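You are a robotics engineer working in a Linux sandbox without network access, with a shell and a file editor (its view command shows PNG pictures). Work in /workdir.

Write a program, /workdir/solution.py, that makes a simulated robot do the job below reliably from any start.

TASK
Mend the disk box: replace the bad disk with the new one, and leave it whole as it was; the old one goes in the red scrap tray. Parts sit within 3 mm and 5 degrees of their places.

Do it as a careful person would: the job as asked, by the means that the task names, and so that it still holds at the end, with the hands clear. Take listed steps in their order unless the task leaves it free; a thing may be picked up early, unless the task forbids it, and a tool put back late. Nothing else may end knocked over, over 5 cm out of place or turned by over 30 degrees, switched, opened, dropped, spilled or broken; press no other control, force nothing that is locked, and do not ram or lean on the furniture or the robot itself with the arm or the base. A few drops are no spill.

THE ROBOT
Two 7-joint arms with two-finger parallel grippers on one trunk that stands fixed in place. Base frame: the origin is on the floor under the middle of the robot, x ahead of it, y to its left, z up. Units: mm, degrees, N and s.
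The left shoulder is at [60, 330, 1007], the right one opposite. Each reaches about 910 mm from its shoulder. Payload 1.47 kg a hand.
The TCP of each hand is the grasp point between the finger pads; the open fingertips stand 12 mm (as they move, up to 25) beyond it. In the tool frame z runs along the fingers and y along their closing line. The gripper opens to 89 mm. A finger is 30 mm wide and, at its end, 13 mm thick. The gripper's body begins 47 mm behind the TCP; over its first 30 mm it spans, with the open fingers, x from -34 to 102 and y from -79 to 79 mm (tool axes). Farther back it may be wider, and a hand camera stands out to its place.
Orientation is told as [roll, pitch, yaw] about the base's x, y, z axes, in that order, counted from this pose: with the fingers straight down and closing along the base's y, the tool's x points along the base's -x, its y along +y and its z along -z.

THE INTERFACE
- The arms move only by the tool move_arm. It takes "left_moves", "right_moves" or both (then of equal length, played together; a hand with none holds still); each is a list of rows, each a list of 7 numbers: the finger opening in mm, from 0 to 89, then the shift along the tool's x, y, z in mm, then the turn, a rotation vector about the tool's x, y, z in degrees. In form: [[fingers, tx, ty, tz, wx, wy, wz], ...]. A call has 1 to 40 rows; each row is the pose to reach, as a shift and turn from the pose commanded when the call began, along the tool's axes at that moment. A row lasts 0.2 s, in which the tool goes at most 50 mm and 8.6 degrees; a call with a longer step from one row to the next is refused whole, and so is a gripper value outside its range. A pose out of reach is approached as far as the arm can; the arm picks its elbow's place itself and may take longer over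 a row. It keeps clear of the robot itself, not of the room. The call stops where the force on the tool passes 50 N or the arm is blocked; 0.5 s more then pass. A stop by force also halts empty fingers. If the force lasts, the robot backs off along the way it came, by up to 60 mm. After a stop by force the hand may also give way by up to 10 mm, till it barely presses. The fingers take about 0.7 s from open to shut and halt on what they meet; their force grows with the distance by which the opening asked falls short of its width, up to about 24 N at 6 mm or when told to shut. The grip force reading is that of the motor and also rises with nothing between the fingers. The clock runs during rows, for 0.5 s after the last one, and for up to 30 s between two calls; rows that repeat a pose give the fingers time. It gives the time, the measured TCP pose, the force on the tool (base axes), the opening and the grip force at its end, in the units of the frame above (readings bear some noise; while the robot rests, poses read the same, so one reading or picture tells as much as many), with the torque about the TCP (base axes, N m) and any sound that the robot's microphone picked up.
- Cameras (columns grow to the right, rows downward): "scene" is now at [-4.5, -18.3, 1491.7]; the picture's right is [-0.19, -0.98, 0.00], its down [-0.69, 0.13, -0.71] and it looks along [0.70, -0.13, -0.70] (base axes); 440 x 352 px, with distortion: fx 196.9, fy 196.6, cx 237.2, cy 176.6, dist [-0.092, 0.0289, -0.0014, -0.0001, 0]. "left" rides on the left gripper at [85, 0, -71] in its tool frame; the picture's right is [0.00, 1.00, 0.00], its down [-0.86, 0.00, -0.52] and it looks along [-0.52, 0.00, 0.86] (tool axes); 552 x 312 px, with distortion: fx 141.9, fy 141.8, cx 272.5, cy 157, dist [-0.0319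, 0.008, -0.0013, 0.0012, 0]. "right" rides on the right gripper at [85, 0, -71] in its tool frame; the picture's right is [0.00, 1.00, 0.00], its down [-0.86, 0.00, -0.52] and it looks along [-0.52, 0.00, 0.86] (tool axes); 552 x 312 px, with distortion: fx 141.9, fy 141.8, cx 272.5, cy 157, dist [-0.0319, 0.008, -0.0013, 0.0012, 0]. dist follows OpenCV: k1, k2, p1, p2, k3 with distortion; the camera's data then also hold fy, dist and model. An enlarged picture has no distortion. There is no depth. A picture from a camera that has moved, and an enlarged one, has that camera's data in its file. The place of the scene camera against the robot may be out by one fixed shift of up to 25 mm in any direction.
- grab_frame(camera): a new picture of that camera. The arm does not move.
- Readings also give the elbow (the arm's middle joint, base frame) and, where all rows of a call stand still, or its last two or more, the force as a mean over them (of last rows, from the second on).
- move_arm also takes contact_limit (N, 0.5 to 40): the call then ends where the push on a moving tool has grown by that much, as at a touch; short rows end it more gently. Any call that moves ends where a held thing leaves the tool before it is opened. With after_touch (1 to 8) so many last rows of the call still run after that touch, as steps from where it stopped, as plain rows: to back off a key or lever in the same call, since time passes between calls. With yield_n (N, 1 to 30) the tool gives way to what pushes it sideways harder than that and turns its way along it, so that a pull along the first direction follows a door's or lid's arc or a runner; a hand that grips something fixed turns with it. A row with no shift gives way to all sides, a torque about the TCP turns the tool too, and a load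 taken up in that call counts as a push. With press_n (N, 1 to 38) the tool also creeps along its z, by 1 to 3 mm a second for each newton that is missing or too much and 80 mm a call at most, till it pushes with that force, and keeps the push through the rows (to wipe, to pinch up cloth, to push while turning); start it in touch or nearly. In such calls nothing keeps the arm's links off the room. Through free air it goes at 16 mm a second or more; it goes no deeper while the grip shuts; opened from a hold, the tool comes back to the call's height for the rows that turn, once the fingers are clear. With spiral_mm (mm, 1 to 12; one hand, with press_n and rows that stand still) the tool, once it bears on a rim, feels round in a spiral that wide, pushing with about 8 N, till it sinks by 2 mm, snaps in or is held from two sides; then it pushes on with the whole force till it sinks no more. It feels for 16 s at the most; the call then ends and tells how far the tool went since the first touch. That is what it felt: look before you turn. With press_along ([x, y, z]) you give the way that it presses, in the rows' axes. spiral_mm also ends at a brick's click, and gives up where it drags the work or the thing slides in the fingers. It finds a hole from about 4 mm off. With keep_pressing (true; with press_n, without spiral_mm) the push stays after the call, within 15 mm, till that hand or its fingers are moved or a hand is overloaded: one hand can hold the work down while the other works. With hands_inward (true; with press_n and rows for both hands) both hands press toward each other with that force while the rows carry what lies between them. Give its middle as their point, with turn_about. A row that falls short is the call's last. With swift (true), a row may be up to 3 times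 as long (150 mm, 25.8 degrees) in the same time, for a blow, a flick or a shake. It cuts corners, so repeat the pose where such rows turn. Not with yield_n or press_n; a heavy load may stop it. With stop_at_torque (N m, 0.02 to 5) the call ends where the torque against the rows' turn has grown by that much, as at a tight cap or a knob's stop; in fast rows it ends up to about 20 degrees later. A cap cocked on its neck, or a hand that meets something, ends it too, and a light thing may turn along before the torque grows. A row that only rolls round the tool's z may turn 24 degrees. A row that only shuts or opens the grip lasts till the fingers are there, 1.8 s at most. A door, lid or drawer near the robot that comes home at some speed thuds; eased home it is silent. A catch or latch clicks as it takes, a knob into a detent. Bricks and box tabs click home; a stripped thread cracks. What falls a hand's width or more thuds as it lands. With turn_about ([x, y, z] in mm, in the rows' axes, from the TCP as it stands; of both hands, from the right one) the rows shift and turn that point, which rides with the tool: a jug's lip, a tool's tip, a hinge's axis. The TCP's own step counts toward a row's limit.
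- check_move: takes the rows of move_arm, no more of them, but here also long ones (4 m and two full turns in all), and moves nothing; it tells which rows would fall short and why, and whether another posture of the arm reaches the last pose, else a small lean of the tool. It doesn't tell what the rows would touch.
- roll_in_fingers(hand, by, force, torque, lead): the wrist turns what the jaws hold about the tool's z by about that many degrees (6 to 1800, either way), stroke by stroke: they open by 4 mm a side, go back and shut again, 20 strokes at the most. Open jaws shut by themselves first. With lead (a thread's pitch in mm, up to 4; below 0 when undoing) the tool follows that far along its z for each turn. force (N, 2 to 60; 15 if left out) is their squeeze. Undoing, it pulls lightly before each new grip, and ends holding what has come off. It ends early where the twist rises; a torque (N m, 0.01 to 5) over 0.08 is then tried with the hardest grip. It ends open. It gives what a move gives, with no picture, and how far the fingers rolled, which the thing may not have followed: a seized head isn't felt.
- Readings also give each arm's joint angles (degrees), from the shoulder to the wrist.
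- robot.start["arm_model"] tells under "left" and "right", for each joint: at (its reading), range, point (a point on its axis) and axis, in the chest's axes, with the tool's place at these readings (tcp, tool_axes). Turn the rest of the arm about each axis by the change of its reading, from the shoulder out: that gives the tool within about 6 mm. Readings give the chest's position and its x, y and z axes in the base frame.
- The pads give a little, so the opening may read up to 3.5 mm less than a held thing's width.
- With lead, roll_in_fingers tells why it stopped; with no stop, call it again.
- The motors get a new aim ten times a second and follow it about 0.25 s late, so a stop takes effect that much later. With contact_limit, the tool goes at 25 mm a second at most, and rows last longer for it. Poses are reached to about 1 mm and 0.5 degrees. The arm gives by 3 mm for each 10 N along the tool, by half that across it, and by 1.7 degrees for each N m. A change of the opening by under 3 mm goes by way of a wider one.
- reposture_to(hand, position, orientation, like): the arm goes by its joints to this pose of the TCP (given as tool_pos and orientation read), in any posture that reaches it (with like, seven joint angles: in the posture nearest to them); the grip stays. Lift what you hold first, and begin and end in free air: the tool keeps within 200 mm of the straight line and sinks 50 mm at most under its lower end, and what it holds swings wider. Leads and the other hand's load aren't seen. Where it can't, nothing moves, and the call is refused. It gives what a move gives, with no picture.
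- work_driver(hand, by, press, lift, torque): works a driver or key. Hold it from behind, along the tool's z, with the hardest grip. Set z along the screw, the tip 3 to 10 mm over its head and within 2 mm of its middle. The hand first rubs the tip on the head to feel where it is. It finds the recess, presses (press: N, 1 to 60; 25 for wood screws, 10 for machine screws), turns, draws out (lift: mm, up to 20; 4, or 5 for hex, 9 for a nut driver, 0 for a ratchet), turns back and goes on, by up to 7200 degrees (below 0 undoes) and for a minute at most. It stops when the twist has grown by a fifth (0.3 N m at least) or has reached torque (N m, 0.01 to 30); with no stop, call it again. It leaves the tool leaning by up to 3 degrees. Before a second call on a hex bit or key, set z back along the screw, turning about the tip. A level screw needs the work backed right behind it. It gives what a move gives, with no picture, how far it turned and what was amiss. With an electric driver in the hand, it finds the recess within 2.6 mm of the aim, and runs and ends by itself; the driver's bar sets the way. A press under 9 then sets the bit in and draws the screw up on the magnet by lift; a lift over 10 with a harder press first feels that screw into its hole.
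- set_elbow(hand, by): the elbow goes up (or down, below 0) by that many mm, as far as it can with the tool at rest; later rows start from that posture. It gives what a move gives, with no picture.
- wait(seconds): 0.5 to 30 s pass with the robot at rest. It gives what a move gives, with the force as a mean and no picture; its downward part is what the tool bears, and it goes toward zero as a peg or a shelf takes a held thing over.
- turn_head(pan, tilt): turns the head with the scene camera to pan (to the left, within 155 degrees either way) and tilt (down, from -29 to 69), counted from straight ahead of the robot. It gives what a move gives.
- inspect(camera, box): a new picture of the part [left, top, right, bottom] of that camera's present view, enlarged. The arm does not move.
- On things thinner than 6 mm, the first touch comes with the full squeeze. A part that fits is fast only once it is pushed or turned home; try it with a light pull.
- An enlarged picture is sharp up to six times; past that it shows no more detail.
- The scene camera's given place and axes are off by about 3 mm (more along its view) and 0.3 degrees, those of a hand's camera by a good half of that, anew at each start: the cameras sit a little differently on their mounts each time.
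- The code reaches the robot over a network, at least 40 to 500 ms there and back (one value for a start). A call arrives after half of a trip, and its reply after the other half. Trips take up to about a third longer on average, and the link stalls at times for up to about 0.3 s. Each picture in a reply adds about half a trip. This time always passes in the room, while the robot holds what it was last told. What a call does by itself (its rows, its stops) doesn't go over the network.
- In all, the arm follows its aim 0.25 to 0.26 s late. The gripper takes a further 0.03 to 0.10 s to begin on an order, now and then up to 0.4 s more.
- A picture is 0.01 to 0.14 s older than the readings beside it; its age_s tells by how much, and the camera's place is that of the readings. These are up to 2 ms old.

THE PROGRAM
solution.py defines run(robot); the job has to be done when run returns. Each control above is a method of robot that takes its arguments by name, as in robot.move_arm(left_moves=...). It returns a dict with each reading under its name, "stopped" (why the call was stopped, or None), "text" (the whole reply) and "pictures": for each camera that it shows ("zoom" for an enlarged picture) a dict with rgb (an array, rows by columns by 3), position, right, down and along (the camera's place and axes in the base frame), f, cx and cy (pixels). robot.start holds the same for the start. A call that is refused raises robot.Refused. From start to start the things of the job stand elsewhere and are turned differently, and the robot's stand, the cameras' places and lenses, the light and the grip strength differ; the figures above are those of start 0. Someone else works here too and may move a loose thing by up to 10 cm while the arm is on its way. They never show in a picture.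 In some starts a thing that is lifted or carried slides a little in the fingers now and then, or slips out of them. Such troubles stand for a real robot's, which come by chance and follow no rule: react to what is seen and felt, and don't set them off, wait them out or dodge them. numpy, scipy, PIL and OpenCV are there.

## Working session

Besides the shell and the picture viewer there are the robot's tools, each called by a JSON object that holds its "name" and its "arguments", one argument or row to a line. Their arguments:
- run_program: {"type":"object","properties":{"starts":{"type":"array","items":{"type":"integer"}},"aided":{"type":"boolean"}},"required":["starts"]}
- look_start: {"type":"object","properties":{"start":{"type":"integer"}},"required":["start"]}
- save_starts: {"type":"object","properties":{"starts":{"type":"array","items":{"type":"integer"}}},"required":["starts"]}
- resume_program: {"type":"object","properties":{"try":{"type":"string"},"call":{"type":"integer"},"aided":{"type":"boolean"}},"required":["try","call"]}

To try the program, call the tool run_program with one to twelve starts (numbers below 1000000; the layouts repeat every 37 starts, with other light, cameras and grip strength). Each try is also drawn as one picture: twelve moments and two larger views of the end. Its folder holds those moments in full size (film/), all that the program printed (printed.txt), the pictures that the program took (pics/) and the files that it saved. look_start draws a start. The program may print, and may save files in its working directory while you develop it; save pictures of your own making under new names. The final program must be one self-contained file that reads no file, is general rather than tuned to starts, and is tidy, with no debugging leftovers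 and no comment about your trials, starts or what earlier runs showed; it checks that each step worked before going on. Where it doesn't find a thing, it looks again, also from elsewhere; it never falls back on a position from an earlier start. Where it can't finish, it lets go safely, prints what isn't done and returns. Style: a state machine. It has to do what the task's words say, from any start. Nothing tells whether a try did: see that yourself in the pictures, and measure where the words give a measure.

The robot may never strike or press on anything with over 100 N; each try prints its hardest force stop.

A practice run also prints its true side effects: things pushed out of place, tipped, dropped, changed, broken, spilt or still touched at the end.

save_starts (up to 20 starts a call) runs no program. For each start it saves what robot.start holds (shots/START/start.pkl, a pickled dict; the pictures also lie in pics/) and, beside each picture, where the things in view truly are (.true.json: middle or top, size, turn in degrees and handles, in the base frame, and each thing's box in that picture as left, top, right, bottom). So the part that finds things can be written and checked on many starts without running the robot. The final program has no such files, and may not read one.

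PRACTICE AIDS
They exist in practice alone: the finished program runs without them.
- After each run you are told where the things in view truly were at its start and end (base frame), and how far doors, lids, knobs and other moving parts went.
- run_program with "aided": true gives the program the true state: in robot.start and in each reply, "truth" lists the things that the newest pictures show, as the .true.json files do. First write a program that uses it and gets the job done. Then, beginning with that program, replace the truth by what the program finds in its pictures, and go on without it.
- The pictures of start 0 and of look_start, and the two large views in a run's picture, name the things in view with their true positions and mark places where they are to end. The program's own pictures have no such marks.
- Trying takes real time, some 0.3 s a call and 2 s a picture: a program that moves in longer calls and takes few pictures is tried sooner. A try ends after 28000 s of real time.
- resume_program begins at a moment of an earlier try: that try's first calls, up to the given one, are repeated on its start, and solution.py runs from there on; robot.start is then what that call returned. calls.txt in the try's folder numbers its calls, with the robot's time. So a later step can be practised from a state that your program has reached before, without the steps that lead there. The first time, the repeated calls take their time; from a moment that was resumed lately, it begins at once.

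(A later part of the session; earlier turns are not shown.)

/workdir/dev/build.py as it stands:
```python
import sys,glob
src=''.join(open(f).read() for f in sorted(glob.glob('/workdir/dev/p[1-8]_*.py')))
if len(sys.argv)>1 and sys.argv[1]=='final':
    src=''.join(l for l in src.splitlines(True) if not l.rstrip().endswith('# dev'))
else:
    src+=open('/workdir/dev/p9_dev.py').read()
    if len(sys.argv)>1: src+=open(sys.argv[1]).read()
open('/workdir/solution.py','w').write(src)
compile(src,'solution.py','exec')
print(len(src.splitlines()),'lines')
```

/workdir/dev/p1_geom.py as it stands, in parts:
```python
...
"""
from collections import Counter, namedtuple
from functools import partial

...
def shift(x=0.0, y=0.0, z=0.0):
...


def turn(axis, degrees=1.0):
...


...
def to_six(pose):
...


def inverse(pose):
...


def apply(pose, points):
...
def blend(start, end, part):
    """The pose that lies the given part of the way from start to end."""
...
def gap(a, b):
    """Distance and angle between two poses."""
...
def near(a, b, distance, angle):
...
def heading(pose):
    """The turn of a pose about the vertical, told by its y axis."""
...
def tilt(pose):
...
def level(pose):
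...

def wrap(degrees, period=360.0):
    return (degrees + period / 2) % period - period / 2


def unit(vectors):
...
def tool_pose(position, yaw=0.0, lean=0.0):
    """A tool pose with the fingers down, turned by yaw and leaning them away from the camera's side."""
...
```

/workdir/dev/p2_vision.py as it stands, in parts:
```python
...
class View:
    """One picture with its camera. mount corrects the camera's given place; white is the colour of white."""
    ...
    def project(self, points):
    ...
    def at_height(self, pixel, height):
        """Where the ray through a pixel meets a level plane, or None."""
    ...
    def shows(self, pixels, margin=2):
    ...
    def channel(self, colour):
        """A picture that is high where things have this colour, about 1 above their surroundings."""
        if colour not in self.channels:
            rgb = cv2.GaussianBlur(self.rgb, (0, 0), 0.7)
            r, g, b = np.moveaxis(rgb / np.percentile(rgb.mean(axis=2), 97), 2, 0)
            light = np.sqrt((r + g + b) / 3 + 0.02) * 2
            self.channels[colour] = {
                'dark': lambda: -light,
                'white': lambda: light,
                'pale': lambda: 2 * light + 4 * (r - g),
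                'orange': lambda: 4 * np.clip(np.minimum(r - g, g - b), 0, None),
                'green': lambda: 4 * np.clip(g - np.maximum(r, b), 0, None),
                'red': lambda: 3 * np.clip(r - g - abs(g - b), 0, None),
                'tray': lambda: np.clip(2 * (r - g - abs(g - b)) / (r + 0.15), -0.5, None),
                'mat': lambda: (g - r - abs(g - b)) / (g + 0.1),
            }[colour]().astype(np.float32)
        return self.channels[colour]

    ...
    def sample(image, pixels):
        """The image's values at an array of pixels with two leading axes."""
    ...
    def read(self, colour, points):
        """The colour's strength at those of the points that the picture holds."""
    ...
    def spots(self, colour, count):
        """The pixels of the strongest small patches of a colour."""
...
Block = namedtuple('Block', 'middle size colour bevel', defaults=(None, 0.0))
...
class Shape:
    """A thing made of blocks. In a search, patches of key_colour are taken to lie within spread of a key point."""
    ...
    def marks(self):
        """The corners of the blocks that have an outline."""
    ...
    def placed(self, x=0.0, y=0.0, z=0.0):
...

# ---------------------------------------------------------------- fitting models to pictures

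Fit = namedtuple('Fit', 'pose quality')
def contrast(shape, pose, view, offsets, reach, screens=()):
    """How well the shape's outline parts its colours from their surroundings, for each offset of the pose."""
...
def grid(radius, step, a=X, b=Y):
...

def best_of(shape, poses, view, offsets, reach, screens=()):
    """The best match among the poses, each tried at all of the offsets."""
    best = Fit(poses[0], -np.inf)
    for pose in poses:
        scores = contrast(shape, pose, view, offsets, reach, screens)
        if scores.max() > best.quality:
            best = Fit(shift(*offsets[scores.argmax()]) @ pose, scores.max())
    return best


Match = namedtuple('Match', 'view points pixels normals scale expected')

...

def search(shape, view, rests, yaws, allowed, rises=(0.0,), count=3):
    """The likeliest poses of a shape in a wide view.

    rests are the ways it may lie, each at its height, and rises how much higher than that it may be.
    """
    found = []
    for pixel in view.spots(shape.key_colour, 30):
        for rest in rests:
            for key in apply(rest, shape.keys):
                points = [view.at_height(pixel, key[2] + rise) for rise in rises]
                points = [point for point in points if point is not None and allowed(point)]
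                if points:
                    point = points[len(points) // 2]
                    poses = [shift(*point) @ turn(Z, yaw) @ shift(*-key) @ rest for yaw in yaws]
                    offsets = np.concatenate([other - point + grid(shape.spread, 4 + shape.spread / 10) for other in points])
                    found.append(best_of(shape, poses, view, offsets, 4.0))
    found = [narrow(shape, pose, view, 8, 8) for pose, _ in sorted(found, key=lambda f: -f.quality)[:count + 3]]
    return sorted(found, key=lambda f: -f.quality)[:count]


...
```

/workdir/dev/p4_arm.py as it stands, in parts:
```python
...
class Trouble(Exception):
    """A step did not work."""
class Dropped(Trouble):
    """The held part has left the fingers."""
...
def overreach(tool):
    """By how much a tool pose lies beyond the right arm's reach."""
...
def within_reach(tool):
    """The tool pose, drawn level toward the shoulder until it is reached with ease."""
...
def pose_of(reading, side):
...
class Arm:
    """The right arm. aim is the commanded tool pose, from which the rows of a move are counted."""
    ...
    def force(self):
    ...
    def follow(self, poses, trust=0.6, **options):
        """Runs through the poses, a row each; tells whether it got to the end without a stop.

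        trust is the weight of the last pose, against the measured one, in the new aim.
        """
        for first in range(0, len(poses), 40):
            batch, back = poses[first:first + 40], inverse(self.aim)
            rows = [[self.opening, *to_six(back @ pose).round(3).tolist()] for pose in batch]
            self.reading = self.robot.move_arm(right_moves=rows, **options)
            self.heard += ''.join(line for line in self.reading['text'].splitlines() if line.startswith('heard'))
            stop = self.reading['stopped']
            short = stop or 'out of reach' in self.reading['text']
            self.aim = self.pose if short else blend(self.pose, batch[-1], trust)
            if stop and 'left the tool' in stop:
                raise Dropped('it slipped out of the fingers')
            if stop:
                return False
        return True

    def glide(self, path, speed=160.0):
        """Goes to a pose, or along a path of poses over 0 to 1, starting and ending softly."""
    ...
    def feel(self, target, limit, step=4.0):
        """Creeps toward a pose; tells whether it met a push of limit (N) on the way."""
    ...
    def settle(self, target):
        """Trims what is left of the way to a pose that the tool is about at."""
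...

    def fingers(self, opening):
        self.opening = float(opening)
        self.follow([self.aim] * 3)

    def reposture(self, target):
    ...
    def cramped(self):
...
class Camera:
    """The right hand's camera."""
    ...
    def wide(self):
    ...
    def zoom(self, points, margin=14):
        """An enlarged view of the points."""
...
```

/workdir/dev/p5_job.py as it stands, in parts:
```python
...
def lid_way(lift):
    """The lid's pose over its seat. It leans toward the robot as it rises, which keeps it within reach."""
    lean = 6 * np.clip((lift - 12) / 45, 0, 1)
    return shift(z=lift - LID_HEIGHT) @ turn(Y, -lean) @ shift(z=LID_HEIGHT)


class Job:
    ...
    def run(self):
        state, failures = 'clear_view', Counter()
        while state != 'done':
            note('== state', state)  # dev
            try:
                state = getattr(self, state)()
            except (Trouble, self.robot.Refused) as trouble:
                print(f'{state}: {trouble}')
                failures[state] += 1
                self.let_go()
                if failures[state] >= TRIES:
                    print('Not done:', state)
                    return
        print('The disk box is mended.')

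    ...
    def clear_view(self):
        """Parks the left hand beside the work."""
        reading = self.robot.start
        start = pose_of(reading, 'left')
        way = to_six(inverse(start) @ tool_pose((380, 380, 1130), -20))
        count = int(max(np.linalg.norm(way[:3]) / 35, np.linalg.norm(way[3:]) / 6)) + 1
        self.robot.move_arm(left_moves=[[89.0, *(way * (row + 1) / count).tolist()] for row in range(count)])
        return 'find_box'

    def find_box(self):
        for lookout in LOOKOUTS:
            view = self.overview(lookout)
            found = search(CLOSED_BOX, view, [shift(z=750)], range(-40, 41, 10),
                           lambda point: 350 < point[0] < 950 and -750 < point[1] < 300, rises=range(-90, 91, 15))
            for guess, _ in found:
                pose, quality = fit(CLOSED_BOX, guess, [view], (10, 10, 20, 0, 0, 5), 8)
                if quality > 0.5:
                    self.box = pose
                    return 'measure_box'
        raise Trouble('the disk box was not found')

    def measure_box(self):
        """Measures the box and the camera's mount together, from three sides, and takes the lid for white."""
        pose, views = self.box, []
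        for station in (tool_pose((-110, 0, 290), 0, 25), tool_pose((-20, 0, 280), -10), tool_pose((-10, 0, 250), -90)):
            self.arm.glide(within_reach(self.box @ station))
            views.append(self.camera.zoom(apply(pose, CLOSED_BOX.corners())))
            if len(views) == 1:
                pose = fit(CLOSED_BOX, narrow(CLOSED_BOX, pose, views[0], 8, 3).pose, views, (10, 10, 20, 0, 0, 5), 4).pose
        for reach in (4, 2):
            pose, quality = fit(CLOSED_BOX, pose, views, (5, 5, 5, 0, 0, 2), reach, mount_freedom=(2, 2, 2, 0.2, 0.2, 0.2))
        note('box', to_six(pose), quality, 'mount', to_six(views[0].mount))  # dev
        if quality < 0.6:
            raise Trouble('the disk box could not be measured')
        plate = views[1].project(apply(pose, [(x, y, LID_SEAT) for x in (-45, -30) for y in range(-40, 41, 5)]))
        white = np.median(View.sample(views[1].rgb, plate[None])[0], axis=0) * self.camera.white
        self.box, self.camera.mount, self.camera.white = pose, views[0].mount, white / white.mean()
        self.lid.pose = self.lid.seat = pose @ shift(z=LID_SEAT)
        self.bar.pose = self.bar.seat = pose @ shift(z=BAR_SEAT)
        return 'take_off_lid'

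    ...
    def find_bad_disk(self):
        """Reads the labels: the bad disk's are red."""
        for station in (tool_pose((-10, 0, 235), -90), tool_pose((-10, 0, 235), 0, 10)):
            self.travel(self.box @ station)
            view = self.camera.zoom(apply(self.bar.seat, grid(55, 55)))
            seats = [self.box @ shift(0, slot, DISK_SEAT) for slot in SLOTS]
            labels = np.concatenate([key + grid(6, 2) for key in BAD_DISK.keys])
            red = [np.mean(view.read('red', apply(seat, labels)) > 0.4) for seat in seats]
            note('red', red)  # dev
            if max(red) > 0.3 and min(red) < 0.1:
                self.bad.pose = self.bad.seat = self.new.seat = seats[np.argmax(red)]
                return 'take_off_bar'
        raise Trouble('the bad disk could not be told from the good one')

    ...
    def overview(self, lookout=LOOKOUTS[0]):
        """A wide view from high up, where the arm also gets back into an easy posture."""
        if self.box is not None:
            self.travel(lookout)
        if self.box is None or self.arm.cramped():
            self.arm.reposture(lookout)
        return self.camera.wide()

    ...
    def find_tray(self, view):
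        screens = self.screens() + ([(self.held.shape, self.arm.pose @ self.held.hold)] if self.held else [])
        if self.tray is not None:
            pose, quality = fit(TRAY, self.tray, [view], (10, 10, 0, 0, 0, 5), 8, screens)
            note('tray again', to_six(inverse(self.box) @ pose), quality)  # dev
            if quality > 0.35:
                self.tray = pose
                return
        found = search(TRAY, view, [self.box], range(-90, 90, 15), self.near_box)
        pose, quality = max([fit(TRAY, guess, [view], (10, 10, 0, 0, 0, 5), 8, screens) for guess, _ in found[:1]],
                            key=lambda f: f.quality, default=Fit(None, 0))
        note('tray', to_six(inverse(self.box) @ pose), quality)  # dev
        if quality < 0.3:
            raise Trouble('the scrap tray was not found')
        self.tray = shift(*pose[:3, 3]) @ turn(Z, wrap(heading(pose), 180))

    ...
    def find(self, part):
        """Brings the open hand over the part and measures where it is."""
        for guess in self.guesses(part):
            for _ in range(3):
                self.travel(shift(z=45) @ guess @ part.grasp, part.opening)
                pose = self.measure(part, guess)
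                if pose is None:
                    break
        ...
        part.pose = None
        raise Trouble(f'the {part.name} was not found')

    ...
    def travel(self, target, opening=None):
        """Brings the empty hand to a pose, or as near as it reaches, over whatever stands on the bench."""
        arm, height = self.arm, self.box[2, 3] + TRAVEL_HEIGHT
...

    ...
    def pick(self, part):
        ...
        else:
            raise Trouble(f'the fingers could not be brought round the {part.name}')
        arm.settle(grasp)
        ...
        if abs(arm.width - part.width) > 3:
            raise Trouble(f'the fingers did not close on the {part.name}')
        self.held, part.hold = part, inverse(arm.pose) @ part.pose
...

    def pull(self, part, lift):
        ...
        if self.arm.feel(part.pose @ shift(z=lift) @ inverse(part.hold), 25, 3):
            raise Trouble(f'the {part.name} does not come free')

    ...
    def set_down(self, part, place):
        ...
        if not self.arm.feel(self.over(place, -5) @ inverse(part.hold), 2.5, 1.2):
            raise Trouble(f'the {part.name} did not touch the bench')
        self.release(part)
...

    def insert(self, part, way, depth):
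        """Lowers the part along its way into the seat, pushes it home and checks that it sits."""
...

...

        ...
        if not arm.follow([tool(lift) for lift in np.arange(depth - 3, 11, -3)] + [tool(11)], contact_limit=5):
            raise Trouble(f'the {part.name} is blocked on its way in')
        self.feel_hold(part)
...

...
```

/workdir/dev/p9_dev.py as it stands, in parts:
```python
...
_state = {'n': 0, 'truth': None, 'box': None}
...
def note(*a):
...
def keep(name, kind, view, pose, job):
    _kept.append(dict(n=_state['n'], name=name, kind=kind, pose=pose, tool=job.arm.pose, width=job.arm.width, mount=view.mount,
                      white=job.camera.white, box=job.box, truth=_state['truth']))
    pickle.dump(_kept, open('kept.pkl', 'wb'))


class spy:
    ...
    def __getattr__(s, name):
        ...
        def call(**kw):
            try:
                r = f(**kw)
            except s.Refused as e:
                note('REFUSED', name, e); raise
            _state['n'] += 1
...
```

View /workdir/pics/m.png

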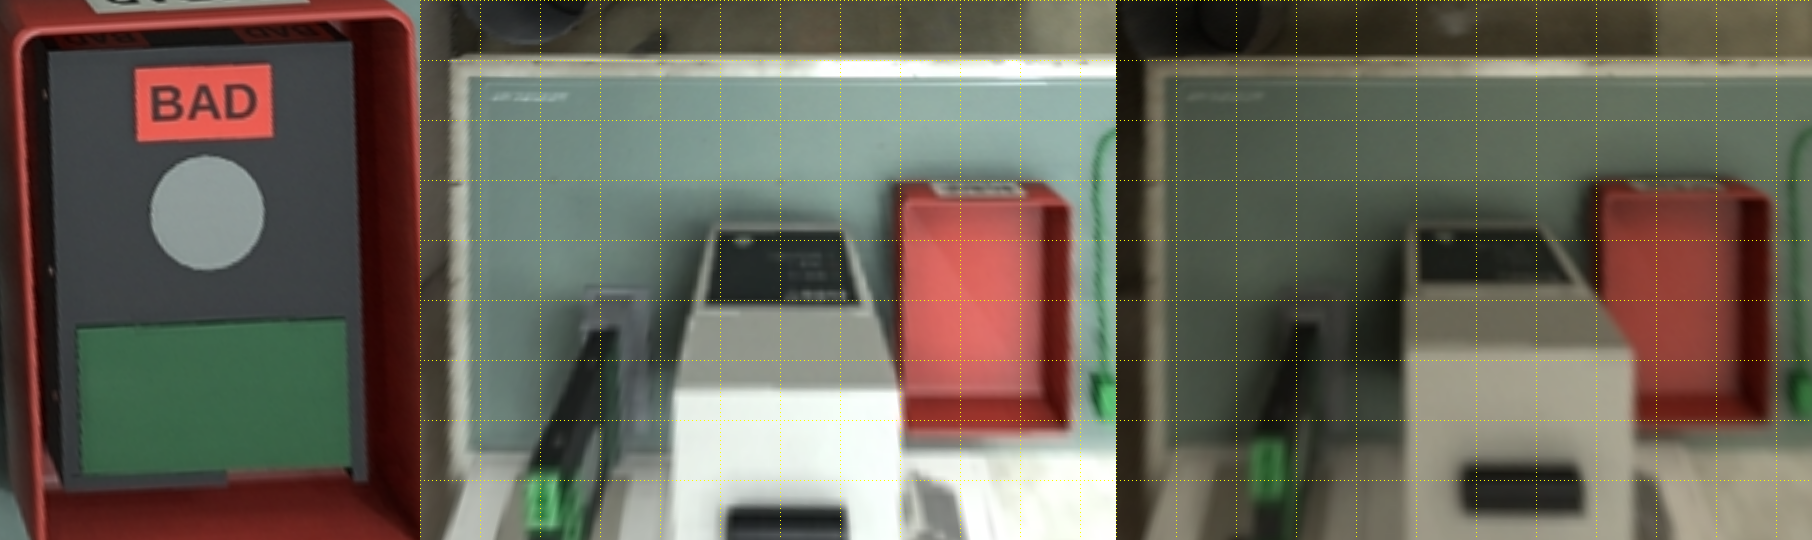

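```bash
cd /workdir/dev; mkdir -p old1; cp p*.py old1/; python3 - <<'E'
import re
s=open('p2_vision.py').read()
a=s.index('def best_of('); b=s.index('Match = namedtuple')
s=s[:a]+'''def best_of(shape, poses, views, offsets, reach, screens=()):
    """The best match among the poses, each tried at all of the offsets."""
    best = Fit(poses[0], -np.inf)
    for pose in poses:
        scores = np.mean([contrast(shape, pose, view, offsets, reach, screens) for view in views], axis=0)
        if scores.max() > best.quality:
            best = Fit(shift(*offsets[scores.argmax()]) @ pose, scores.max())
    return best


'''+s[b:]
a=s.index('def search(')
s=s[:a]+'''def best_first(fits):
    return sorted(fits, key=lambda found: -found.quality)


def search(shape, views, rests, yaws, allowed, rises=(0.0,), screens=(), count=3):
    """The likeliest poses of a shape in wide views.

    rests are the ways it may lie, each at its height, and rises how much higher than that it may be.
    """
    view, found = views[0], []
    spread = grid(shape.spread, 4 + shape.spread / 10)
    for pixel in view.spots(shape.key_colour, 30):
        for rest in rests:
            for key in apply(rest, shape.keys):
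                points = [view.at_height(pixel, key[2] + rise) for rise in rises]
                points = [point for point in points if point is not None and allowed(point)]
                if points:
                    point = points[len(points) // 2]
                    poses = [shift(*point) @ turn(Z, yaw) @ shift(*-key) @ rest for yaw in yaws]
                    offsets = np.concatenate([other - point + spread for other in points])
                    found.append(best_of(shape, poses, views, offsets, 4.0, screens))
    return best_first(narrow(shape, pose, views, 8, 8, screens) for pose, _ in best_first(found)[:count + 3])[:count]


def narrow(shape, pose, views, radius, angle, screens=()):
    """The best match within a radius and a turn about the vertical from a pose."""
    reach = max(1.5, np.linalg.norm(views[0].eye - pose[:3, 3]) / views[0].focal[0], radius / 25)
    poses = [spun(pose, yaw) for yaw in np.linspace(-angle, angle, 2 * int(np.ceil(angle / 2.5)) + 1)]
    return best_of(shape, poses, views, grid(radius, reach), reach, screens)


'''
s=s.replace('''# ---------------------------------------------------------------- fitting models to pictures
''','''def solids(things):
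    """The middles and the half edges of the solid blocks of (shape, pose) pairs."""
    rows = [(apply(pose, block.middle), (pose[:3, :3] * block.size).T / 2)
            for shape, pose in things for block in shape.blocks if min(block.size) > 0]
    return map(np.array, zip(*rows))


def clearance(things, others):
    """About the least gap between two lists of (shape, pose) pairs; below 0 where they overlap."""
    (middles, edges), (other_middles, other_edges) = solids(things), solids(others)
    a, b = np.broadcast_arrays(edges[:, None], other_edges[None])
    crossed = np.cross(a[:, :, :, None], b[:, :, None]).reshape(*a.shape[:2], 9, 3)
    axes = unit(np.concatenate([a, b, crossed + 1e-6], axis=2))
    apart = abs(np.einsum('nmak,nmk->nma', axes, middles[:, None] - other_middles))
    spans = abs(np.einsum('nmak,nmek->nmae', axes, np.concatenate([a, b], axis=2))).sum(axis=3)
    return (apart - spans).max(axis=2).min()


# ---------------------------------------------------------------- fitting models to pictures
''')
s=s.replace('''                'red': lambda''','''                'board': lambda: np.clip(2 * (g - np.maximum(r, b)) / (g + 0.1), 0, 0.7),
                'red': lambda''')
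open('p2_vision.py','w').write(s)
s=open('p1_geom.py').read()
s=s.replace('''def wrap(''','''def spun(pose, yaw):
    """The pose turned about the vertical through its origin."""
    return shift(*pose[:3, 3]) @ turn(Z, yaw) @ shift(*-pose[:3, 3]) @ pose


def raised(pose, height):
    return shift(z=height) @ pose


def wrap(''')
open('p1_geom.py','w').write(s)
E
cat > p3_models.py <<'E'
# ---------------------------------------------------------------- the parts

# The box's frame lies on the bench under its middle, with x from its front to its back. The frames of lid,
# bar and disks lie in the middle of their top faces, with the box's axes when they are in their seats.
LID_HEIGHT, BAR_HEIGHT, DISK_HEIGHT = 59.0, 47.6, 147.0
LID_SEAT, BAR_SEAT, DISK_SEAT, DISK_IN_HOLDER = 177.6, 172.8, 159.4, 152.0
TRAY_FLOOR, BENCH_RIM = 4.0, 15.0
SLOTS = (24.0, -24.0)


def disk_top(name, colour):
    """A disk, told by the two labels on its top."""
    labels = [Block((x, 0, 0), (30.2, 16.1, 0), colour) for x in (-31, 31)]
    return Shape(name, [Block((0, 0, -DISK_HEIGHT / 2), (102, 20, DISK_HEIGHT))] + labels,
                 colour, [label.middle for label in labels])


def whole_disk(top):
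    """A disk, told by all of its labels, its dark body and its circuit board."""
    body, *labels = top.blocks
    stickers = [Block((0, y, -18.7), (45.3, 0, 24.7), top.key_colour) for y in (-10, 10)]
    board = Block((0, 10, -117), (90, 0, 50), 'board')
    return Shape(top.name, [body._replace(colour='dark'), board] + labels + stickers, top.key_colour, [(0, 0, -18.7)])


def hand(width, padding=0.0):
    """The gripper and the wrist in the tool's frame."""
    tip = 25 - 13 * (width / 89) ** 2
    blocks = [Block((0, 0, -97), (72, 164, 100)), Block((-39, 0, -130), (78, 80, 60)),
              Block((0, 0, -220), (100, 100, 150))]
    for side in (-1, 1):
        blocks += [Block((0, side * (width / 2 + 6.5), tip - 35), (30, 13, 70)),
                   Block((0, side * (width / 2 + 22), tip - 57), (36, 36, 36))]
    return Shape('hand', [block._replace(size=np.add(block.size, 2 * padding)) for block in blocks])


HAND_CAMERA = Shape('hand camera', [Block((70, 0, -76), (68, 90, 58))])
LID_BLOCKS = [Block((0, 0, 8.8), (17.4, 59.2, 15.6), 'dark', 2.75), Block((0, 0, -LID_HEIGHT / 2), (127.4, 116.1, LID_HEIGHT))]
LID = Shape('lid', LID_BLOCKS + [Block((0, 0, 0), (127.4, 116.1, 0), 'pale')], 'dark', [(0, 0, 10)])
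WHOLE_LID = Shape('lid', [LID_BLOCKS[0], LID_BLOCKS[1]._replace(colour='pale')], 'dark', [(0, 0, 10)])
BAR = Shape('clamp bar', [Block((0, 0, -5.65), (21.8, 103.9, 11.3), 'orange', 1.9)]
            + [Block((0, y, 19 - BAR_HEIGHT), (11, 11, 38), 'orange') for y in (-46.7, 46.7)],
            'orange', [(0, 0, -6)], 35)
GOOD_DISK, BAD_DISK, NEW_DISK = disk_top('good disk', 'white'), disk_top('bad disk', 'red'), disk_top('new disk', 'green')
BODY = Shape('box', [Block((0, 0, 59.5), (127, 116, 119)), Block((-65.15, 0, 64.55), (0, 99.2, 94.1), 'dark')])
CLOSED_BOX = Shape('box', BODY.blocks + LID.placed(z=LID_SEAT), 'dark', [(0, 0, LID_SEAT + 10)])
OPEN_BOX = Shape('box', BODY.blocks + [Block((0, 0, 122.35), (119.5, 108.2, 5.7), 'dark')]
                 + [Block((0, y, 128.5), (6, 6, 7)) for y in (-46.7, 46.7)])
HOLDER = Shape('holder', [Block((0, 0, 2.5), (122, 54, 5)), Block((0, 0, 22.5), (114, 32, 45))])
TRAY = Shape('scrap tray', [Block((0, 0, 20), (177, 127, 40), 'tray')], 'tray', [(0, 0, 20)], 70)
TRAY_WALLS = Shape('scrap tray', [Block((x, 0, 20), (3, 130, 40)) for x in (-88.5, 88.5)]
                   + [Block((0, y, 20), (180, 3, 40)) for y in (-63.5, 63.5)])
BENCH = Shape('bench', [Block((400, 700, -30), (800, 1400, 60))])


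E
python3 - <<'E'
s=open('/workdir/dev/p4_arm.py').read()
s=s.replace('''    def fingers(self, opening):''','''    def push(self, force, steps, until):
        """Feels its way to a vertical force on the tool, with none from the side; tells whether until() came true."""
        for _ in range(steps):
            if until():
                return True
            self.follow([shift(*np.clip(0.2 * (self.force - force * Z), -1.2, 1.2)) @ self.aim] * 3, trust=1.0)
        return until()

    def fingers(self, opening):''')
s=s.replace('''            short = stop or 'out of reach' in self.reading['text']''','''            short = stop or gap(self.pose, batch[-1])[0] > 12 or 'out of reach' in self.reading['text']''')
s=s.replace("raise Dropped('it slipped out of the fingers')","raise Dropped('the part slipped out of the fingers')")
open('/workdir/dev/p4_arm.py','w').write(s)
E
git mv 2>/dev/null; rm p5_job.py
cat > p5_scene.py <<'E'
# ---------------------------------------------------------------- what is known of the bench

# tool is the tool's pose in the part's frame; width is what the fingers hold, and opening how far they open for it.
Grasp = namedtuple('Grasp', 'tool width opening')


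class Part:
    """A part to be handled.

    shape tells it from straight above and whole from any side; the first of grasps is its usual one.
    seat is its place in the box's frame, pose where it rests (None if not known), hold its pose in the tool's frame.
    """

    def __init__(self, shape, whole, height, grasps, seat=None):
        self.name, self.shape, self.whole, self.height = shape.name, shape, whole, height
        self.grasps, self.seat = grasps, seat
        self.pose = self.hold = None
        self.fast = False


class Scene:
    def __init__(self):
        self.box = self.tray = self.holder = self.bench = self.good = self.mat = None
        self.lid = Part(LID, WHOLE_LID, LID_HEIGHT, [Grasp(tool_pose((0, 0, 26), -90), 18, 50)], shift(z=LID_SEAT))
        self.bar = Part(BAR, BAR, BAR_HEIGHT, [Grasp(tool_pose((0, 0, 13), -90), 22, 45)], shift(z=BAR_SEAT))
        self.bad = Part(BAD_DISK, whole_disk(BAD_DISK), DISK_HEIGHT, [Grasp(tool_pose((-3, 0, 2), 0, 10), 20, 38)])
        self.new = Part(NEW_DISK, whole_disk(NEW_DISK), DISK_HEIGHT, [Grasp(tool_pose((-6, 0, 3), 0, 20), 20, 38)])
        self.parts = [self.lid, self.bar, self.bad, self.new]

    def seat(self, part):
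        return self.box @ part.seat

    def seated(self, part, distance=3.0, angle=4.0):
        return part.pose is not None and part.seat is not None and near(part.pose, self.seat(part), distance, angle)

    def fitted(self, part):
        return part.fast and self.seated(part)

    def on_bench(self, part):
        return tilt(part.pose) < 4 and abs(part.pose[2, 3] - self.box[2, 3] - part.height) < 4

    def in_tray(self, part):
        middle = apply(inverse(self.tray) @ part.pose, (0, 0, -part.height / 2))
        return bool(np.all(abs(middle) < (45, 30, 40)))

    def move_box(self, pose):
        """Takes a new pose for the box, and with it for the parts that sit in it."""
        for part in filter(self.seated, self.parts):
            part.pose = pose @ part.seat
        self.box = pose

    def box_shape(self, without=None):
        """The box as it looks now."""
        if self.seated(self.lid) and without is not self.lid:
            return CLOSED_BOX
        return Shape('box', OPEN_BOX.blocks + ([] if self.good is None else GOOD_DISK.placed(*self.good[:3, 3])))

    def things(self, without=None):
        """All that stands on the bench, as (shape, pose) pairs."""
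        things = [(self.box_shape(without), self.box), (HOLDER, self.holder), (TRAY_WALLS, self.tray)]
        things += [(part.whole, part.pose) for part in self.parts if part is not without]
        return [(shape, pose) for shape, pose in things if pose is not None]

    def top(self, without=None):
        """The height of the highest thing on the bench."""
        return max(apply(pose, shape.corners())[:, 2].max() for shape, pose in self.things(without))

    def room(self, part, tool, opening):
        """The least gap that a hand has to anything but the part, on its way to a pose."""
        hands = [(shape, tool @ shift(z=-back)) for shape in (hand(opening), HAND_CAMERA) for back in (0, 25, 50)]
        return clearance(hands, self.things(part) + [(BENCH, self.bench)])

    def near_box(self, point):
        return np.linalg.norm((point - self.box[:3, 3])[:2]) < 380

    def map_mat(self, view):
        """Notes where the bench's mat shows bare, and where its front and right edges run."""
        steps = np.arange(-350, 351, 2.5)
        points = np.stack(np.meshgrid(steps, steps, [0.0], indexing='ij'), -1)[:, :, 0]
        pixels = view.project(apply(self.box, points))
        bare = (view.sample(view.channel('mat'), pixels) > 0.035) & view.shows(pixels)
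        count, patches, sizes, _ = cv2.connectedComponentsWithStats(cv2.erode(bare.astype(np.uint8), np.ones((3, 3))))
        if count < 2:
            raise Trouble('the bench was not found')
        mat = patches == 1 + np.argmax(sizes[1:, cv2.CC_STAT_AREA])
        front, right = (steps[np.argmax(mat.sum(axis=axis) > 20)] - 3.5 - BENCH_RIM for axis in (1, 0))
        self.mat, self.bench = (apply(self.box, points), bare), self.box @ shift(front, right)
        note('bench', front, right)  # dev

    def free_place(self, part, preferred):
        """The part's pose upright on the mat, as near to the preferred place as there is room for it."""
        points, bare = self.mat
        window = (np.ptp(part.shape.corners(), axis=0)[1::-1] + 28) // 5 * 2 + 1
        places = points[cv2.blur(bare.astype(np.float32), window.astype(int)) > 0.985]
        places = places[np.argsort(np.linalg.norm(places - apply(self.box, (*preferred, 0)), axis=1))]
        usual = part.grasps[0]
        for place in places[:2000:4]:
            pose = shift(*place + part.height * Z) @ turn(Z, heading(self.box))
            if clearance([(part.shape, pose)], self.things(part)) > 12 and self.room(part, pose @ usual.tool, usual.opening) > 2:
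                return pose
        raise Trouble(f'there is no room on the mat for the {part.name}')


E
cat > p6_job.py <<'E'
# ---------------------------------------------------------------- the job

# delivery is the state that brings the part to its goal, and done tells whether it is there.
Step = namedtuple('Step', 'words part delivery done')

FIRST_LOOKOUTS = [tool_pose((540, -240, 1150), 0, 15), tool_pose((480, -420, 1150), -20, 15),
                  tool_pose((520, -60, 1150), -30, 15)]
LOOKOUTS = [tool_pose((-140, -40, 410), 0, 15), tool_pose((-90, -190, 380), 0, 15), tool_pose((-110, 130, 380), 0, 15)]
TRIES = 8


def straight_way(lift):
    return shift(z=lift)


def lid_way(lift):
    """The lid's pose over its seat. It leans toward the robot as it rises, which keeps it within reach."""
    lean = 6 * np.clip((lift - 12) / 45, 0, 1)
    return shift(z=lift - LID_HEIGHT) @ turn(Y, -lean) @ shift(z=LID_HEIGHT)


class Job:
    """The state machine: each state is a method that does one thing, checks it and names the next state."""

    def __init__(self, robot):
        self.robot, self.arm, self.scene = robot, Arm(robot), Scene()
        self.camera = Camera(robot, self.arm)
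        scene = self.scene
        self.steps = [Step('take off the lid', scene.lid, 'set_aside', scene.on_bench),
                      Step('take off the clamp bar', scene.bar, 'set_aside', scene.on_bench),
                      Step('put the bad disk in the scrap tray', scene.bad, 'scrap', scene.in_tray),
                      Step('fit the new disk', scene.new, 'fit', scene.fitted),
                      Step('put the clamp bar back', scene.bar, 'fit', scene.fitted),
                      Step('put the lid back', scene.lid, 'fit', scene.fitted)]
        self.holding, self.grip, self.place, self.tries = False, None, None, 0

    @property
    def part(self):
        return self.steps[0].part

    def run(self):
        state = 'clear_view'
        while self.steps and self.tries < TRIES:
            note('== state', state, self.part.name)  # dev
            try:
                state = getattr(self, state)()
            except (Trouble, self.robot.Refused) as trouble:
                print(f'Trouble in trying to {self.steps[0].words}: {trouble}.')
                note('TROUBLE', trouble)  # dev
                self.tries += 1
                self.make_safe(trouble)
                state = 'find_box' if self.scene.bench is None else 'plan'
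        with suppress(Trouble, self.robot.Refused):
            self.overview()
        print('Not done: ' + ', '.join(step.words for step in self.steps) if self.steps else 'The disk box is mended.')

    # ------------------------------------------------------------ states that look

    def clear_view(self):
        """Parks the left hand beside the work."""
        way = to_six(inverse(pose_of(self.robot.start, 'left')) @ tool_pose((380, 380, 1130), -20))
        count = int(max(np.linalg.norm(way[:3]) / 35, np.linalg.norm(way[3:]) / 6)) + 1
        self.robot.move_arm(left_moves=[[89.0, *(way * (row + 1) / count).tolist()] for row in range(count)])
        return 'find_box'

    def find_box(self):
        for lookout in FIRST_LOOKOUTS:
            self.arm.reposture(lookout)
            views = [self.camera.wide()]
            found = search(CLOSED_BOX, views, [shift(z=750)], range(-40, 41, 10),
                           lambda point: 350 < point[0] < 950 and -750 < point[1] < 300, range(-90, 91, 15))
            for guess, _ in found:
                pose, quality = fit(CLOSED_BOX, guess, views, (10, 10, 20, 0, 0, 5), 8)
                if quality > 0.5:
                    self.scene.box = pose
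                    return 'measure_box'
        raise Trouble('the disk box was not found')

    def measure_box(self):
        """Measures the box and the camera's mount together, from three sides, and takes the lid for white."""
        scene, camera, views = self.scene, self.camera, []
        pose = scene.box
        for station in (tool_pose((-110, 0, 290), 0, 25), tool_pose((-20, 0, 280), -10), tool_pose((-10, 0, 250), -90)):
            self.arm.glide(within_reach(scene.box @ station))
            views.append(camera.zoom(apply(pose, CLOSED_BOX.corners())))
            if len(views) == 1:
                pose = fit(CLOSED_BOX, narrow(CLOSED_BOX, pose, views, 8, 3).pose, views, (10, 10, 20, 0, 0, 5), 4).pose
        for reach in (4, 2):
            pose, quality = fit(CLOSED_BOX, pose, views, (5, 5, 5, 0, 0, 2), reach, mount_freedom=(2, 2, 2, 0.2, 0.2, 0.2))
        note('box', to_six(pose), quality, 'mount', to_six(views[0].mount))  # dev
        if quality < 0.6:
            raise Trouble('the disk box could not be measured')
        plate = views[1].project(apply(pose, [(x, y, LID_SEAT) for x in (-45, -30) for y in range(-40, 41, 5)]))
        white = np.median(View.sample(views[1].rgb, plate[None])[0], axis=0) * camera.white
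        scene.box, camera.mount, camera.white = pose, views[0].mount, white / white.mean()
        scene.lid.pose, scene.bar.pose = scene.seat(scene.lid), scene.seat(scene.bar)
        return 'look_round'

    def look_round(self):
        """Finds the tray, the new disk in its holder, and the bench's edges."""
        scene = self.scene
        view = self.overview()
        self.find_tray(view)
        self.find(scene.new)
        scene.holder = raised(level(scene.new.pose), -DISK_IN_HOLDER)
        scene.map_mat(view)
        return 'plan'

    def read_labels(self):
        """Tells the bad disk by its red labels."""
        scene = self.scene
        seats = [shift(0, slot, DISK_SEAT) for slot in SLOTS]
        labels = np.concatenate([key + grid(6, 2) for key in BAD_DISK.keys])
        for station in (tool_pose((-10, 0, 235), 0, 10), tool_pose((-10, 0, 235), -90)):
            self.travel(scene.box @ station)
            view = self.track_box()
            red = [np.mean(view.read('red', apply(scene.box @ seat, labels)) > 0.4) for seat in seats]
            note('red', red)  # dev
            if max(red) > 0.3 and min(red) < 0.1:
                scene.good, scene.bad.seat, scene.new.seat = seats[np.argmin(red)], *[seats[np.argmax(red)]] * 2
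                scene.bad.pose = scene.seat(scene.bad)
                return 'plan'
        raise Trouble('the bad disk could not be told from the good one')

    def locate(self):
        """Looks for a part that is not where it was."""
        self.find(self.part)
        return 'plan'

    def plan(self):
        """Chooses what the present step needs next."""
        step, part, scene = self.steps[0], self.part, self.scene
        if part.seat is None:
            return 'read_labels'
        if part.pose is None:
            return 'locate'
        if step.done(part):
            self.steps.pop(0)
            self.tries = 0
            return 'plan'
        self.grip = part.grasps[0]
        room = scene.room(part, part.pose @ self.grip.tool, self.grip.opening)
        note('room', room, overreach(part.pose @ self.grip.tool))  # dev
        if tilt(part.pose) > 30 or room < -3:
            self.tries = TRIES
            raise Trouble('cannot grasp')
        if step.delivery == 'set_aside':
            scene.map_mat(self.overview())
            self.place = scene.free_place(part, (-110, -150) if part is scene.lid else (-150, 0))
            note('place', to_six(inverse(scene.box) @ self.place))  # dev
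        if step.delivery == 'scrap':
            self.find_tray(self.overview())
        return 'grasp'

    # ------------------------------------------------------------ states that move a part

    def grasp(self):
        part, grip, arm = self.part, self.grip, self.arm
        self.travel(part.pose @ grip.tool @ shift(z=-45), grip.opening)
        self.confirm(part, 8)
        tool = part.pose @ grip.tool
        arm.glide(tool @ shift(z=-38))
        arm.feel(tool, 5)
        reached = gap(arm.pose, tool)[0] < 3.5
        self.confirm(part, 4)
        if not reached:
            raise Trouble(f'the fingers could not be brought round the {part.name}')
        arm.settle(part.pose @ grip.tool)
        arm.fingers(0)
        if abs(arm.width - grip.width) > 3:
            raise Trouble(f'the fingers did not close on the {part.name}')
        self.holding, part.fast, part.hold = True, False, inverse(arm.pose) @ part.pose
        part.hold[1, 3] = inverse(grip.tool)[1, 3]
        return 'press_home' if self.steps[0].delivery == 'fit' and self.scene.seated(part) else 'lift'

    def lift(self):
        """Draws the part out of whatever holds it, up to where it passes over the box."""
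        part, arm = self.part, self.arm
        if arm.feel(raised(arm.aim, 14), 25, 3):
            raise Trouble(f'the {part.name} does not come free')
        self.rise(part)
        if self.feel_hold(part) > 7:
            raise Trouble(f'the {part.name} has slid down in the fingers')
        return self.steps[0].delivery

    def set_aside(self):
        part = self.part
        self.carry(part, self.passing(part, self.place))
        self.feel_hold(part)
        self.carry(part, raised(self.place, 20))
        self.feel_hold(part)
        if self.lower(part, self.place, straight_way, 20, -6) is None:
            raise Trouble(f'the {part.name} did not touch the bench')
        self.release(part)
        part.pose = self.place
        return 'check'

    def scrap(self):
        """Stands the disk's foot in the tray, leans the disk over and lets it slide off the fingers."""
        part, arm, scene = self.part, self.arm, self.scene
        foot = shift(z=DISK_HEIGHT) @ inverse(part.hold)
        start = arm.aim @ inverse(foot)

        def leaning(x, z, lean):
            return scene.tray @ shift(x, 0, z) @ turn(Z, -90) @ turn(X, lean) @ foot

        end = leaning(55, start[2, 3] - scene.tray[2, 3], 0) @ inverse(foot)
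        arm.glide(lambda share: blend(start, end, share) @ turn(X, 50 * share) @ foot)
        self.find_tray(self.camera.wide())
        self.feel_hold(part)
        foot = shift(z=DISK_HEIGHT) @ inverse(part.hold)
        arm.glide(leaning(72, 60, 55))
        arm.glide(leaning(74, TRAY_FLOOR + 20, 55), 60)
        if not arm.feel(leaning(74, TRAY_FLOOR, 55), 2.5, 1.5):
            raise Trouble(f'the {part.name} did not touch the floor of the tray')
        self.holding, part.pose = False, None
        for opening in (35, 55, 72, 89):
            arm.fingers(opening)
        arm.glide(shift(*30 * (arm.aim @ part.hold)[:3, 2]) @ arm.aim, 40)
        arm.glide(raised(arm.aim, 140))
        self.find_tray(self.overview())
        part.pose = self.survey(part, scene.tray @ shift(-DISK_HEIGHT / 2, 0, TRAY_FLOOR + 10) @ turn(Z, -90) @ turn(X, 90))
        return 'plan'

    def fit(self):
        """Brings the part over its seat and lowers it in."""
        part, arm, scene = self.part, self.arm, self.scene
        way = lid_way if part is scene.lid else straight_way
        self.track_box()
        seat = scene.seat(part)
        depth = self.passing(part, seat)[2, 3] - seat[2, 3]
        self.carry(part, seat @ way(depth))
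        self.feel_hold(part)
        left = self.lower(part, seat, way, depth, 11)
        self.feel_hold(part)
        if left is not None and gap(arm.pose @ part.hold, seat)[0] > 11:
            raise Trouble(f'the {part.name} is blocked on its way in')
        return 'press_home'

    def press_home(self):
        """Pushes the part into its catch. If no snap is heard, a light pull must show that it is fast."""
        part, arm = self.part, self.arm
        seat = self.scene.seat(part)
        arm.heard = ''
        left = (arm.pose @ part.hold)[2, 3] - seat[2, 3]
        arm.settle(raised(seat, left) @ inverse(part.hold))
        arm.feel(raised(seat, -3) @ inverse(part.hold), 8, 1.2)
        part.fast = arm.push(32, 20, lambda: arm.force[2] > (8 if 'snap' in arm.heard else 26)) and 'snap' in arm.heard
        note('pushed', part.name, to_six(inverse(seat) @ arm.pose @ part.hold), arm.heard)  # dev
        if not part.fast:
            home = arm.pose[2, 3]
            arm.push(-part.weight - 6, 30, lambda: arm.force[2] < -part.weight - 1.8 or arm.pose[2, 3] > home + 2.5)
            part.fast = arm.pose[2, 3] < home + 2.5 and 'pop' not in arm.heard
            note('pulled', part.fast)  # dev
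        arm.push(0, 10, lambda: np.linalg.norm(arm.force) < 6)
        self.release(part)
        part.pose = seat
        self.confirm(part, 8)
        if not self.scene.fitted(part):
            raise Trouble(f'the {part.name} is not fast in its place')
        return 'plan'

    def check(self):
        self.confirm(self.part, 8)
        return 'plan'

    # ------------------------------------------------------------ looking

    def overview(self, lookout=LOOKOUTS[0]):
        """A wide view from high up, where the arm also gets back into an easy posture."""
        if self.scene.box is None:
            raise Trouble('the disk box was not found')
        self.travel(self.scene.box @ lookout, 89)
        if self.arm.cramped():
            self.arm.reposture(self.arm.aim)
        return self.camera.wide()

    def hand_screens(self):
        """What the hand and its load hide."""
        tool = self.arm.pose
        return [(hand(self.arm.width, 2), tool)] + ([(self.part.shape, tool @ self.part.hold)] if self.holding else [])

    def track_box(self):
        """Checks where the box stands, and gives the view in which it did."""
        scene = self.scene
        without = self.part if self.holding else None
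        shape = scene.box_shape(without)
        screens = self.hand_screens() + [(part.shape, part.pose) for part in scene.parts[1:]
                                         if part is not without and part.pose is not None and shape is not CLOSED_BOX]
        views = [self.camera.zoom(apply(scene.box, shape.corners()))]
        pose, quality = fit(shape, scene.box, views, (3, 3, 0, 0, 0, 2), 3, screens)
        note('track box', to_six(inverse(scene.box) @ pose), quality)  # dev
        keep('box', 'track', views[0], pose, self)  # dev
        if quality < 0.45:
            views = [self.camera.wide()]
            pose = narrow(shape, scene.box, views, 120, 15, screens).pose
            views = [self.camera.zoom(apply(pose, shape.corners()))]
            pose, quality = fit(shape, narrow(shape, pose, views, 8, 3, screens).pose, views, (5, 5, 0, 0, 0, 3), 3, screens)
            note('track box far', to_six(inverse(scene.box) @ pose), quality)  # dev
        if quality < 0.45:
            raise Trouble('the disk box is not where it was')
        if not near(pose, scene.box, 2.0, 1.2):
            scene.move_box(pose)
        return views[0]

    def find_tray(self, view):
        scene = self.scene
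        screens = self.hand_screens() + [(BODY, scene.box)]
        pose, quality = Fit(None, 0) if scene.tray is None else fit(TRAY, scene.tray, [view], (10, 10, 0, 0, 0, 5), 8, screens)
        if quality < 0.35:
            for guess, _ in search(TRAY, [view], [scene.box], range(-90, 90, 15), scene.near_box, count=1):
                pose, quality = fit(TRAY, guess, [view], (10, 10, 0, 0, 0, 5), 8, screens)
        note('tray', to_six(inverse(scene.box) @ pose), quality)  # dev
        if quality < 0.3:
            raise Trouble('the scrap tray was not found')
        scene.tray = shift(*pose[:3, 3]) @ turn(Z, wrap(heading(pose), 180))

    def find(self, part):
        """Searches the bench for a part from the lookouts, and takes a close look at what may be it."""
        scene, views = self.scene, []
        rises = [0, DISK_IN_HOLDER - DISK_HEIGHT] + ([] if part.seat is None else [part.seat[2, 3] - part.height])
        for lookout in LOOKOUTS:
            views.insert(0, self.overview(lookout))
            keep(part.name, 'search', views[0], None, self)  # dev
            found = search(part.shape, views, [scene.box @ shift(z=part.height)], range(-90, 90, 15), scene.near_box, rises, count=1)
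            note('search', part.name, [(to_six(inverse(scene.box) @ p), q) for p, q in found])  # dev
            for guess, quality in found:
                part.pose = self.survey(part, guess) if quality > 0.25 else None
                if part.pose is not None:
                    return
        self.tries = TRIES  # dev
        raise Trouble(f'the {part.name} was not found')

    def survey(self, part, guess):
        """The pose of a part that is about at guess, from two close looks, or None."""
        scene, views = self.scene, []
        corners = apply(guess, part.whole.corners())
        height = max(corners[:, 2].max() + 90, scene.top(part) + 70)
        for side in (-50, 50):
            self.travel(tool_pose((*corners[:, :2].mean(axis=0) + (50, side), height), 0, 15), 89)
            views.append(self.camera.zoom(corners, 22))
            keep(part.name, 'survey', views[-1], guess, self)  # dev
        shape, screens = part.shape if tilt(guess) < 20 else part.whole, scene.things(part)
        pose, quality = fit(shape, narrow(shape, guess, views, 15, 10, screens).pose, views, (8, 8, 8, 8, 8, 8), 5, screens)
        note('survey', part.name, to_six(inverse(scene.box) @ pose), quality)  # dev
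        return pose if quality > 0.5 else None

    def confirm(self, part, tolerance):
        """Measures the part under the hand anew, and checks that it is where it was thought to be."""
        guess, scene, screens = part.pose, self.scene, self.hand_screens()
        views = [self.camera.zoom(apply(guess, part.shape.marks()), 22)]
        pose = narrow(part.shape, guess, views, 9, 6, screens).pose
        pose, quality = fit(part.shape, pose, views, (5, 5, 3, 2, 2, 4), 3, screens)
        flat = fit(part.shape, shift(*pose[:2, 3], guess[2, 3]) @ turn(Z, heading(pose)), views, (5, 5, 0, 0, 0, 4), 3, screens)
        note('measure', part.name, to_six(inverse(scene.box) @ pose), quality, to_six(inverse(scene.box) @ flat.pose), flat.quality)  # dev
        keep(part.name, 'measure', views[0], flat.pose, self)  # dev
        if tilt(pose) < 2 and flat.quality > quality - 0.12:
            pose, quality = flat
        part.pose = pose if quality > 0.5 else None
        if scene.seated(part, 2.5, 2.5):
            part.pose = scene.seat(part)
        if part.pose is None or not near(pose, guess, tolerance, 6):
            raise Trouble(f'the {part.name} is not where it was')

    def feel_hold(self, part):
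        """Measures how the held part lies in the fingers, and tells how far it has slid between them."""
        tool, screens = self.arm.pose, self.hand_screens()[:1]
        views = [self.camera.zoom(apply(tool @ part.hold, part.shape.marks()), 22)]
        best = fit(part.shape, tool @ part.hold, views, (1, 0.3, 1, 0.3, 0.7, 0.3), 1.5, screens, tool)
        first = best.quality  # dev
        for drop in (4, 10, 16):
            slid = fit(part.shape, raised(tool @ part.hold, -drop), views, (4, 0.3, 4, 0.3, 4, 0.3), 5, screens, tool)
            best = slid if slid.quality > best.quality + 0.03 else best
        note('hold', part.name, to_six(inverse(tool) @ best.pose @ self.grip.tool), best.quality, first)  # dev
        keep(part.name, 'hold', views[0], best.pose, self)  # dev
        if best.quality > 0.45:
            part.hold = inverse(tool) @ best.pose
        return np.linalg.norm((part.hold @ self.grip.tool)[:3, 3])

    # ------------------------------------------------------------ handling

    def travel(self, target, opening=None):
        """Brings the empty hand to a pose, or as near as it reaches, over whatever stands on the bench."""
        arm = self.arm
        height = max(self.scene.top() + 45, self.scene.box[2, 3] + 235)
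        far = np.linalg.norm((target - arm.aim)[:2, 3]) > 30 or gap(arm.aim, target)[1] > 15
        if far and arm.aim[2, 3] < height - 8:
            arm.glide(within_reach(raised(arm.aim, height - arm.aim[2, 3])))
        arm.opening = float(opening or arm.opening)
        if far and target[2, 3] < height - 8:
            arm.glide(within_reach(raised(target, height - target[2, 3])), 220)
        arm.glide(within_reach(target), 220)

    def passing(self, part, pose):
        """A pose of the part, raised to where it passes over the box."""
        scene = self.scene
        foot = 183 if part is scene.lid else 176
        if part is scene.new and (inverse(scene.box) @ part.pose)[1, 3] * np.sign(part.seat[1, 3]) > 20:
            foot = 150
        return raised(pose, scene.box[2, 3] + foot + part.height - pose[2, 3])

    def rise(self, part):
        """Takes the held part straight up from where it is to where it passes over the box."""
        arm = self.arm
        start = arm.aim @ part.hold
        lift = max(self.passing(part, start)[2, 3] - start[2, 3], 0)
        way = lid_way if part is self.scene.lid and overreach(raised(arm.aim, lift)) > -25 else straight_way
        turned = shift(*start[:3, 3]) @ turn(Z, heading(self.scene.box))
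        arm.glide(lambda share: turned @ way(lift * share) @ inverse(turned) @ start @ inverse(part.hold), 90)

    def carry(self, part, pose):
        self.arm.glide(pose @ inverse(part.hold))

    def lower(self, part, goal, way, start, end):
        """Lowers the held part along its way to a goal, from one lift to another; gives the lift at which it bears."""
        arm = self.arm

        def tool(lift):
            return goal @ way(lift) @ inverse(part.hold)

        arm.glide(tool(start))
        arm.settle(tool(start))
        free, lift, step = arm.force[2], start, min(3.0, (start - end) / 20)
        while lift > end + 1:
            if arm.follow([tool(lift) for lift in np.arange(lift - step, end, -step)] + [tool(end)], contact_limit=4):
                break
            before, lift = lift, start - (tool(start) - arm.pose)[2, 3]
            note('lower stop', lift, arm.force[2] - free)  # dev
            if arm.force[2] > free + 4 or lift > before - 1.5:
                return lift
        return None

    def release(self, part):
        arm = self.arm
        arm.fingers(self.grip.opening)
        self.holding = False
        arm.glide(within_reach(arm.aim @ shift(z=-45)), 80)

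    def make_safe(self, trouble):
        """Puts a held part back where it came from, and takes the hand clear."""
        part, arm = self.part, self.arm
        if self.holding and not isinstance(trouble, Dropped):
            with suppress(Trouble, self.robot.Refused):
                self.put_back(part)
        if self.holding:
            part.pose = None
        with suppress(Trouble, self.robot.Refused):
            self.holding = False
            if arm.opening < 30:
                arm.fingers(45)
            if part.pose is None:
                arm.glide(within_reach(raised(arm.aim, max(self.scene.box[2, 3] + 320 - arm.aim[2, 3], 0))), 100)

    def put_back(self, part):
        self.rise(part)
        above = self.passing(part, part.pose)
        self.carry(part, above)
        self.feel_hold(part)
        self.lower(part, part.pose, straight_way, (above - part.pose)[2, 3], -6)
        self.release(part)


def run(robot):
    robot = spy(robot)  # dev
    job = _state['job'] = Job(robot)  # dev
    return job.run()  # dev
    Job(robot).run()
E
python3 - <<'E'
s=open('/workdir/dev/p1_geom.py').read()
s=s.replace("from collections import Counter, namedtuple\n","from collections import namedtuple\nfrom contextlib import suppress\n")
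open('/workdir/dev/p1_geom.py','w').write(s)
s=open('/workdir/dev/p5_scene.py').read()
s=s.replace("def __init__(self, shape, whole, height, grasps, seat=None):","def __init__(self, shape, whole, height, weight, grasps, seat=None):")
s=s.replace("self.grasps, self.seat = grasps, seat","self.weight, self.grasps, self.seat = weight, grasps, seat")
s=s.replace("LID_HEIGHT, [Grasp","LID_HEIGHT, 1.3, [Grasp").replace("BAR_HEIGHT, [Grasp","BAR_HEIGHT, 0.4, [Grasp").replace("DISK_HEIGHT, [Grasp","DISK_HEIGHT, 4.0, [Grasp")
open('/workdir/dev/p5_scene.py','w').write(s)
s=open('/workdir/dev/p9_dev.py').read()
s=s.replace("white=job.camera.white, box=job.box, truth=_state['truth']))","white=job.camera.white, box=job.scene.box, truth=_state['truth'], pic=_state.get('pic'),\n                      scene={k: v for k, v in vars(job.scene).items() if isinstance(v, np.ndarray)}, poses=[p.pose for p in job.scene.parts], seat=job.scene.bad.seat, given=view.given))")
s=s.replace("""            try:
                r = f(**kw)
""","""            try:
                r = _hook(s, name, f, kw)
""")
s+='''

def _hook(s, name, f, kw):
    return f(**kw)
'''
open('/workdir/dev/p9_dev.py','w').write(s)
E
python3 build.py
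```

```text
1260 lines
```

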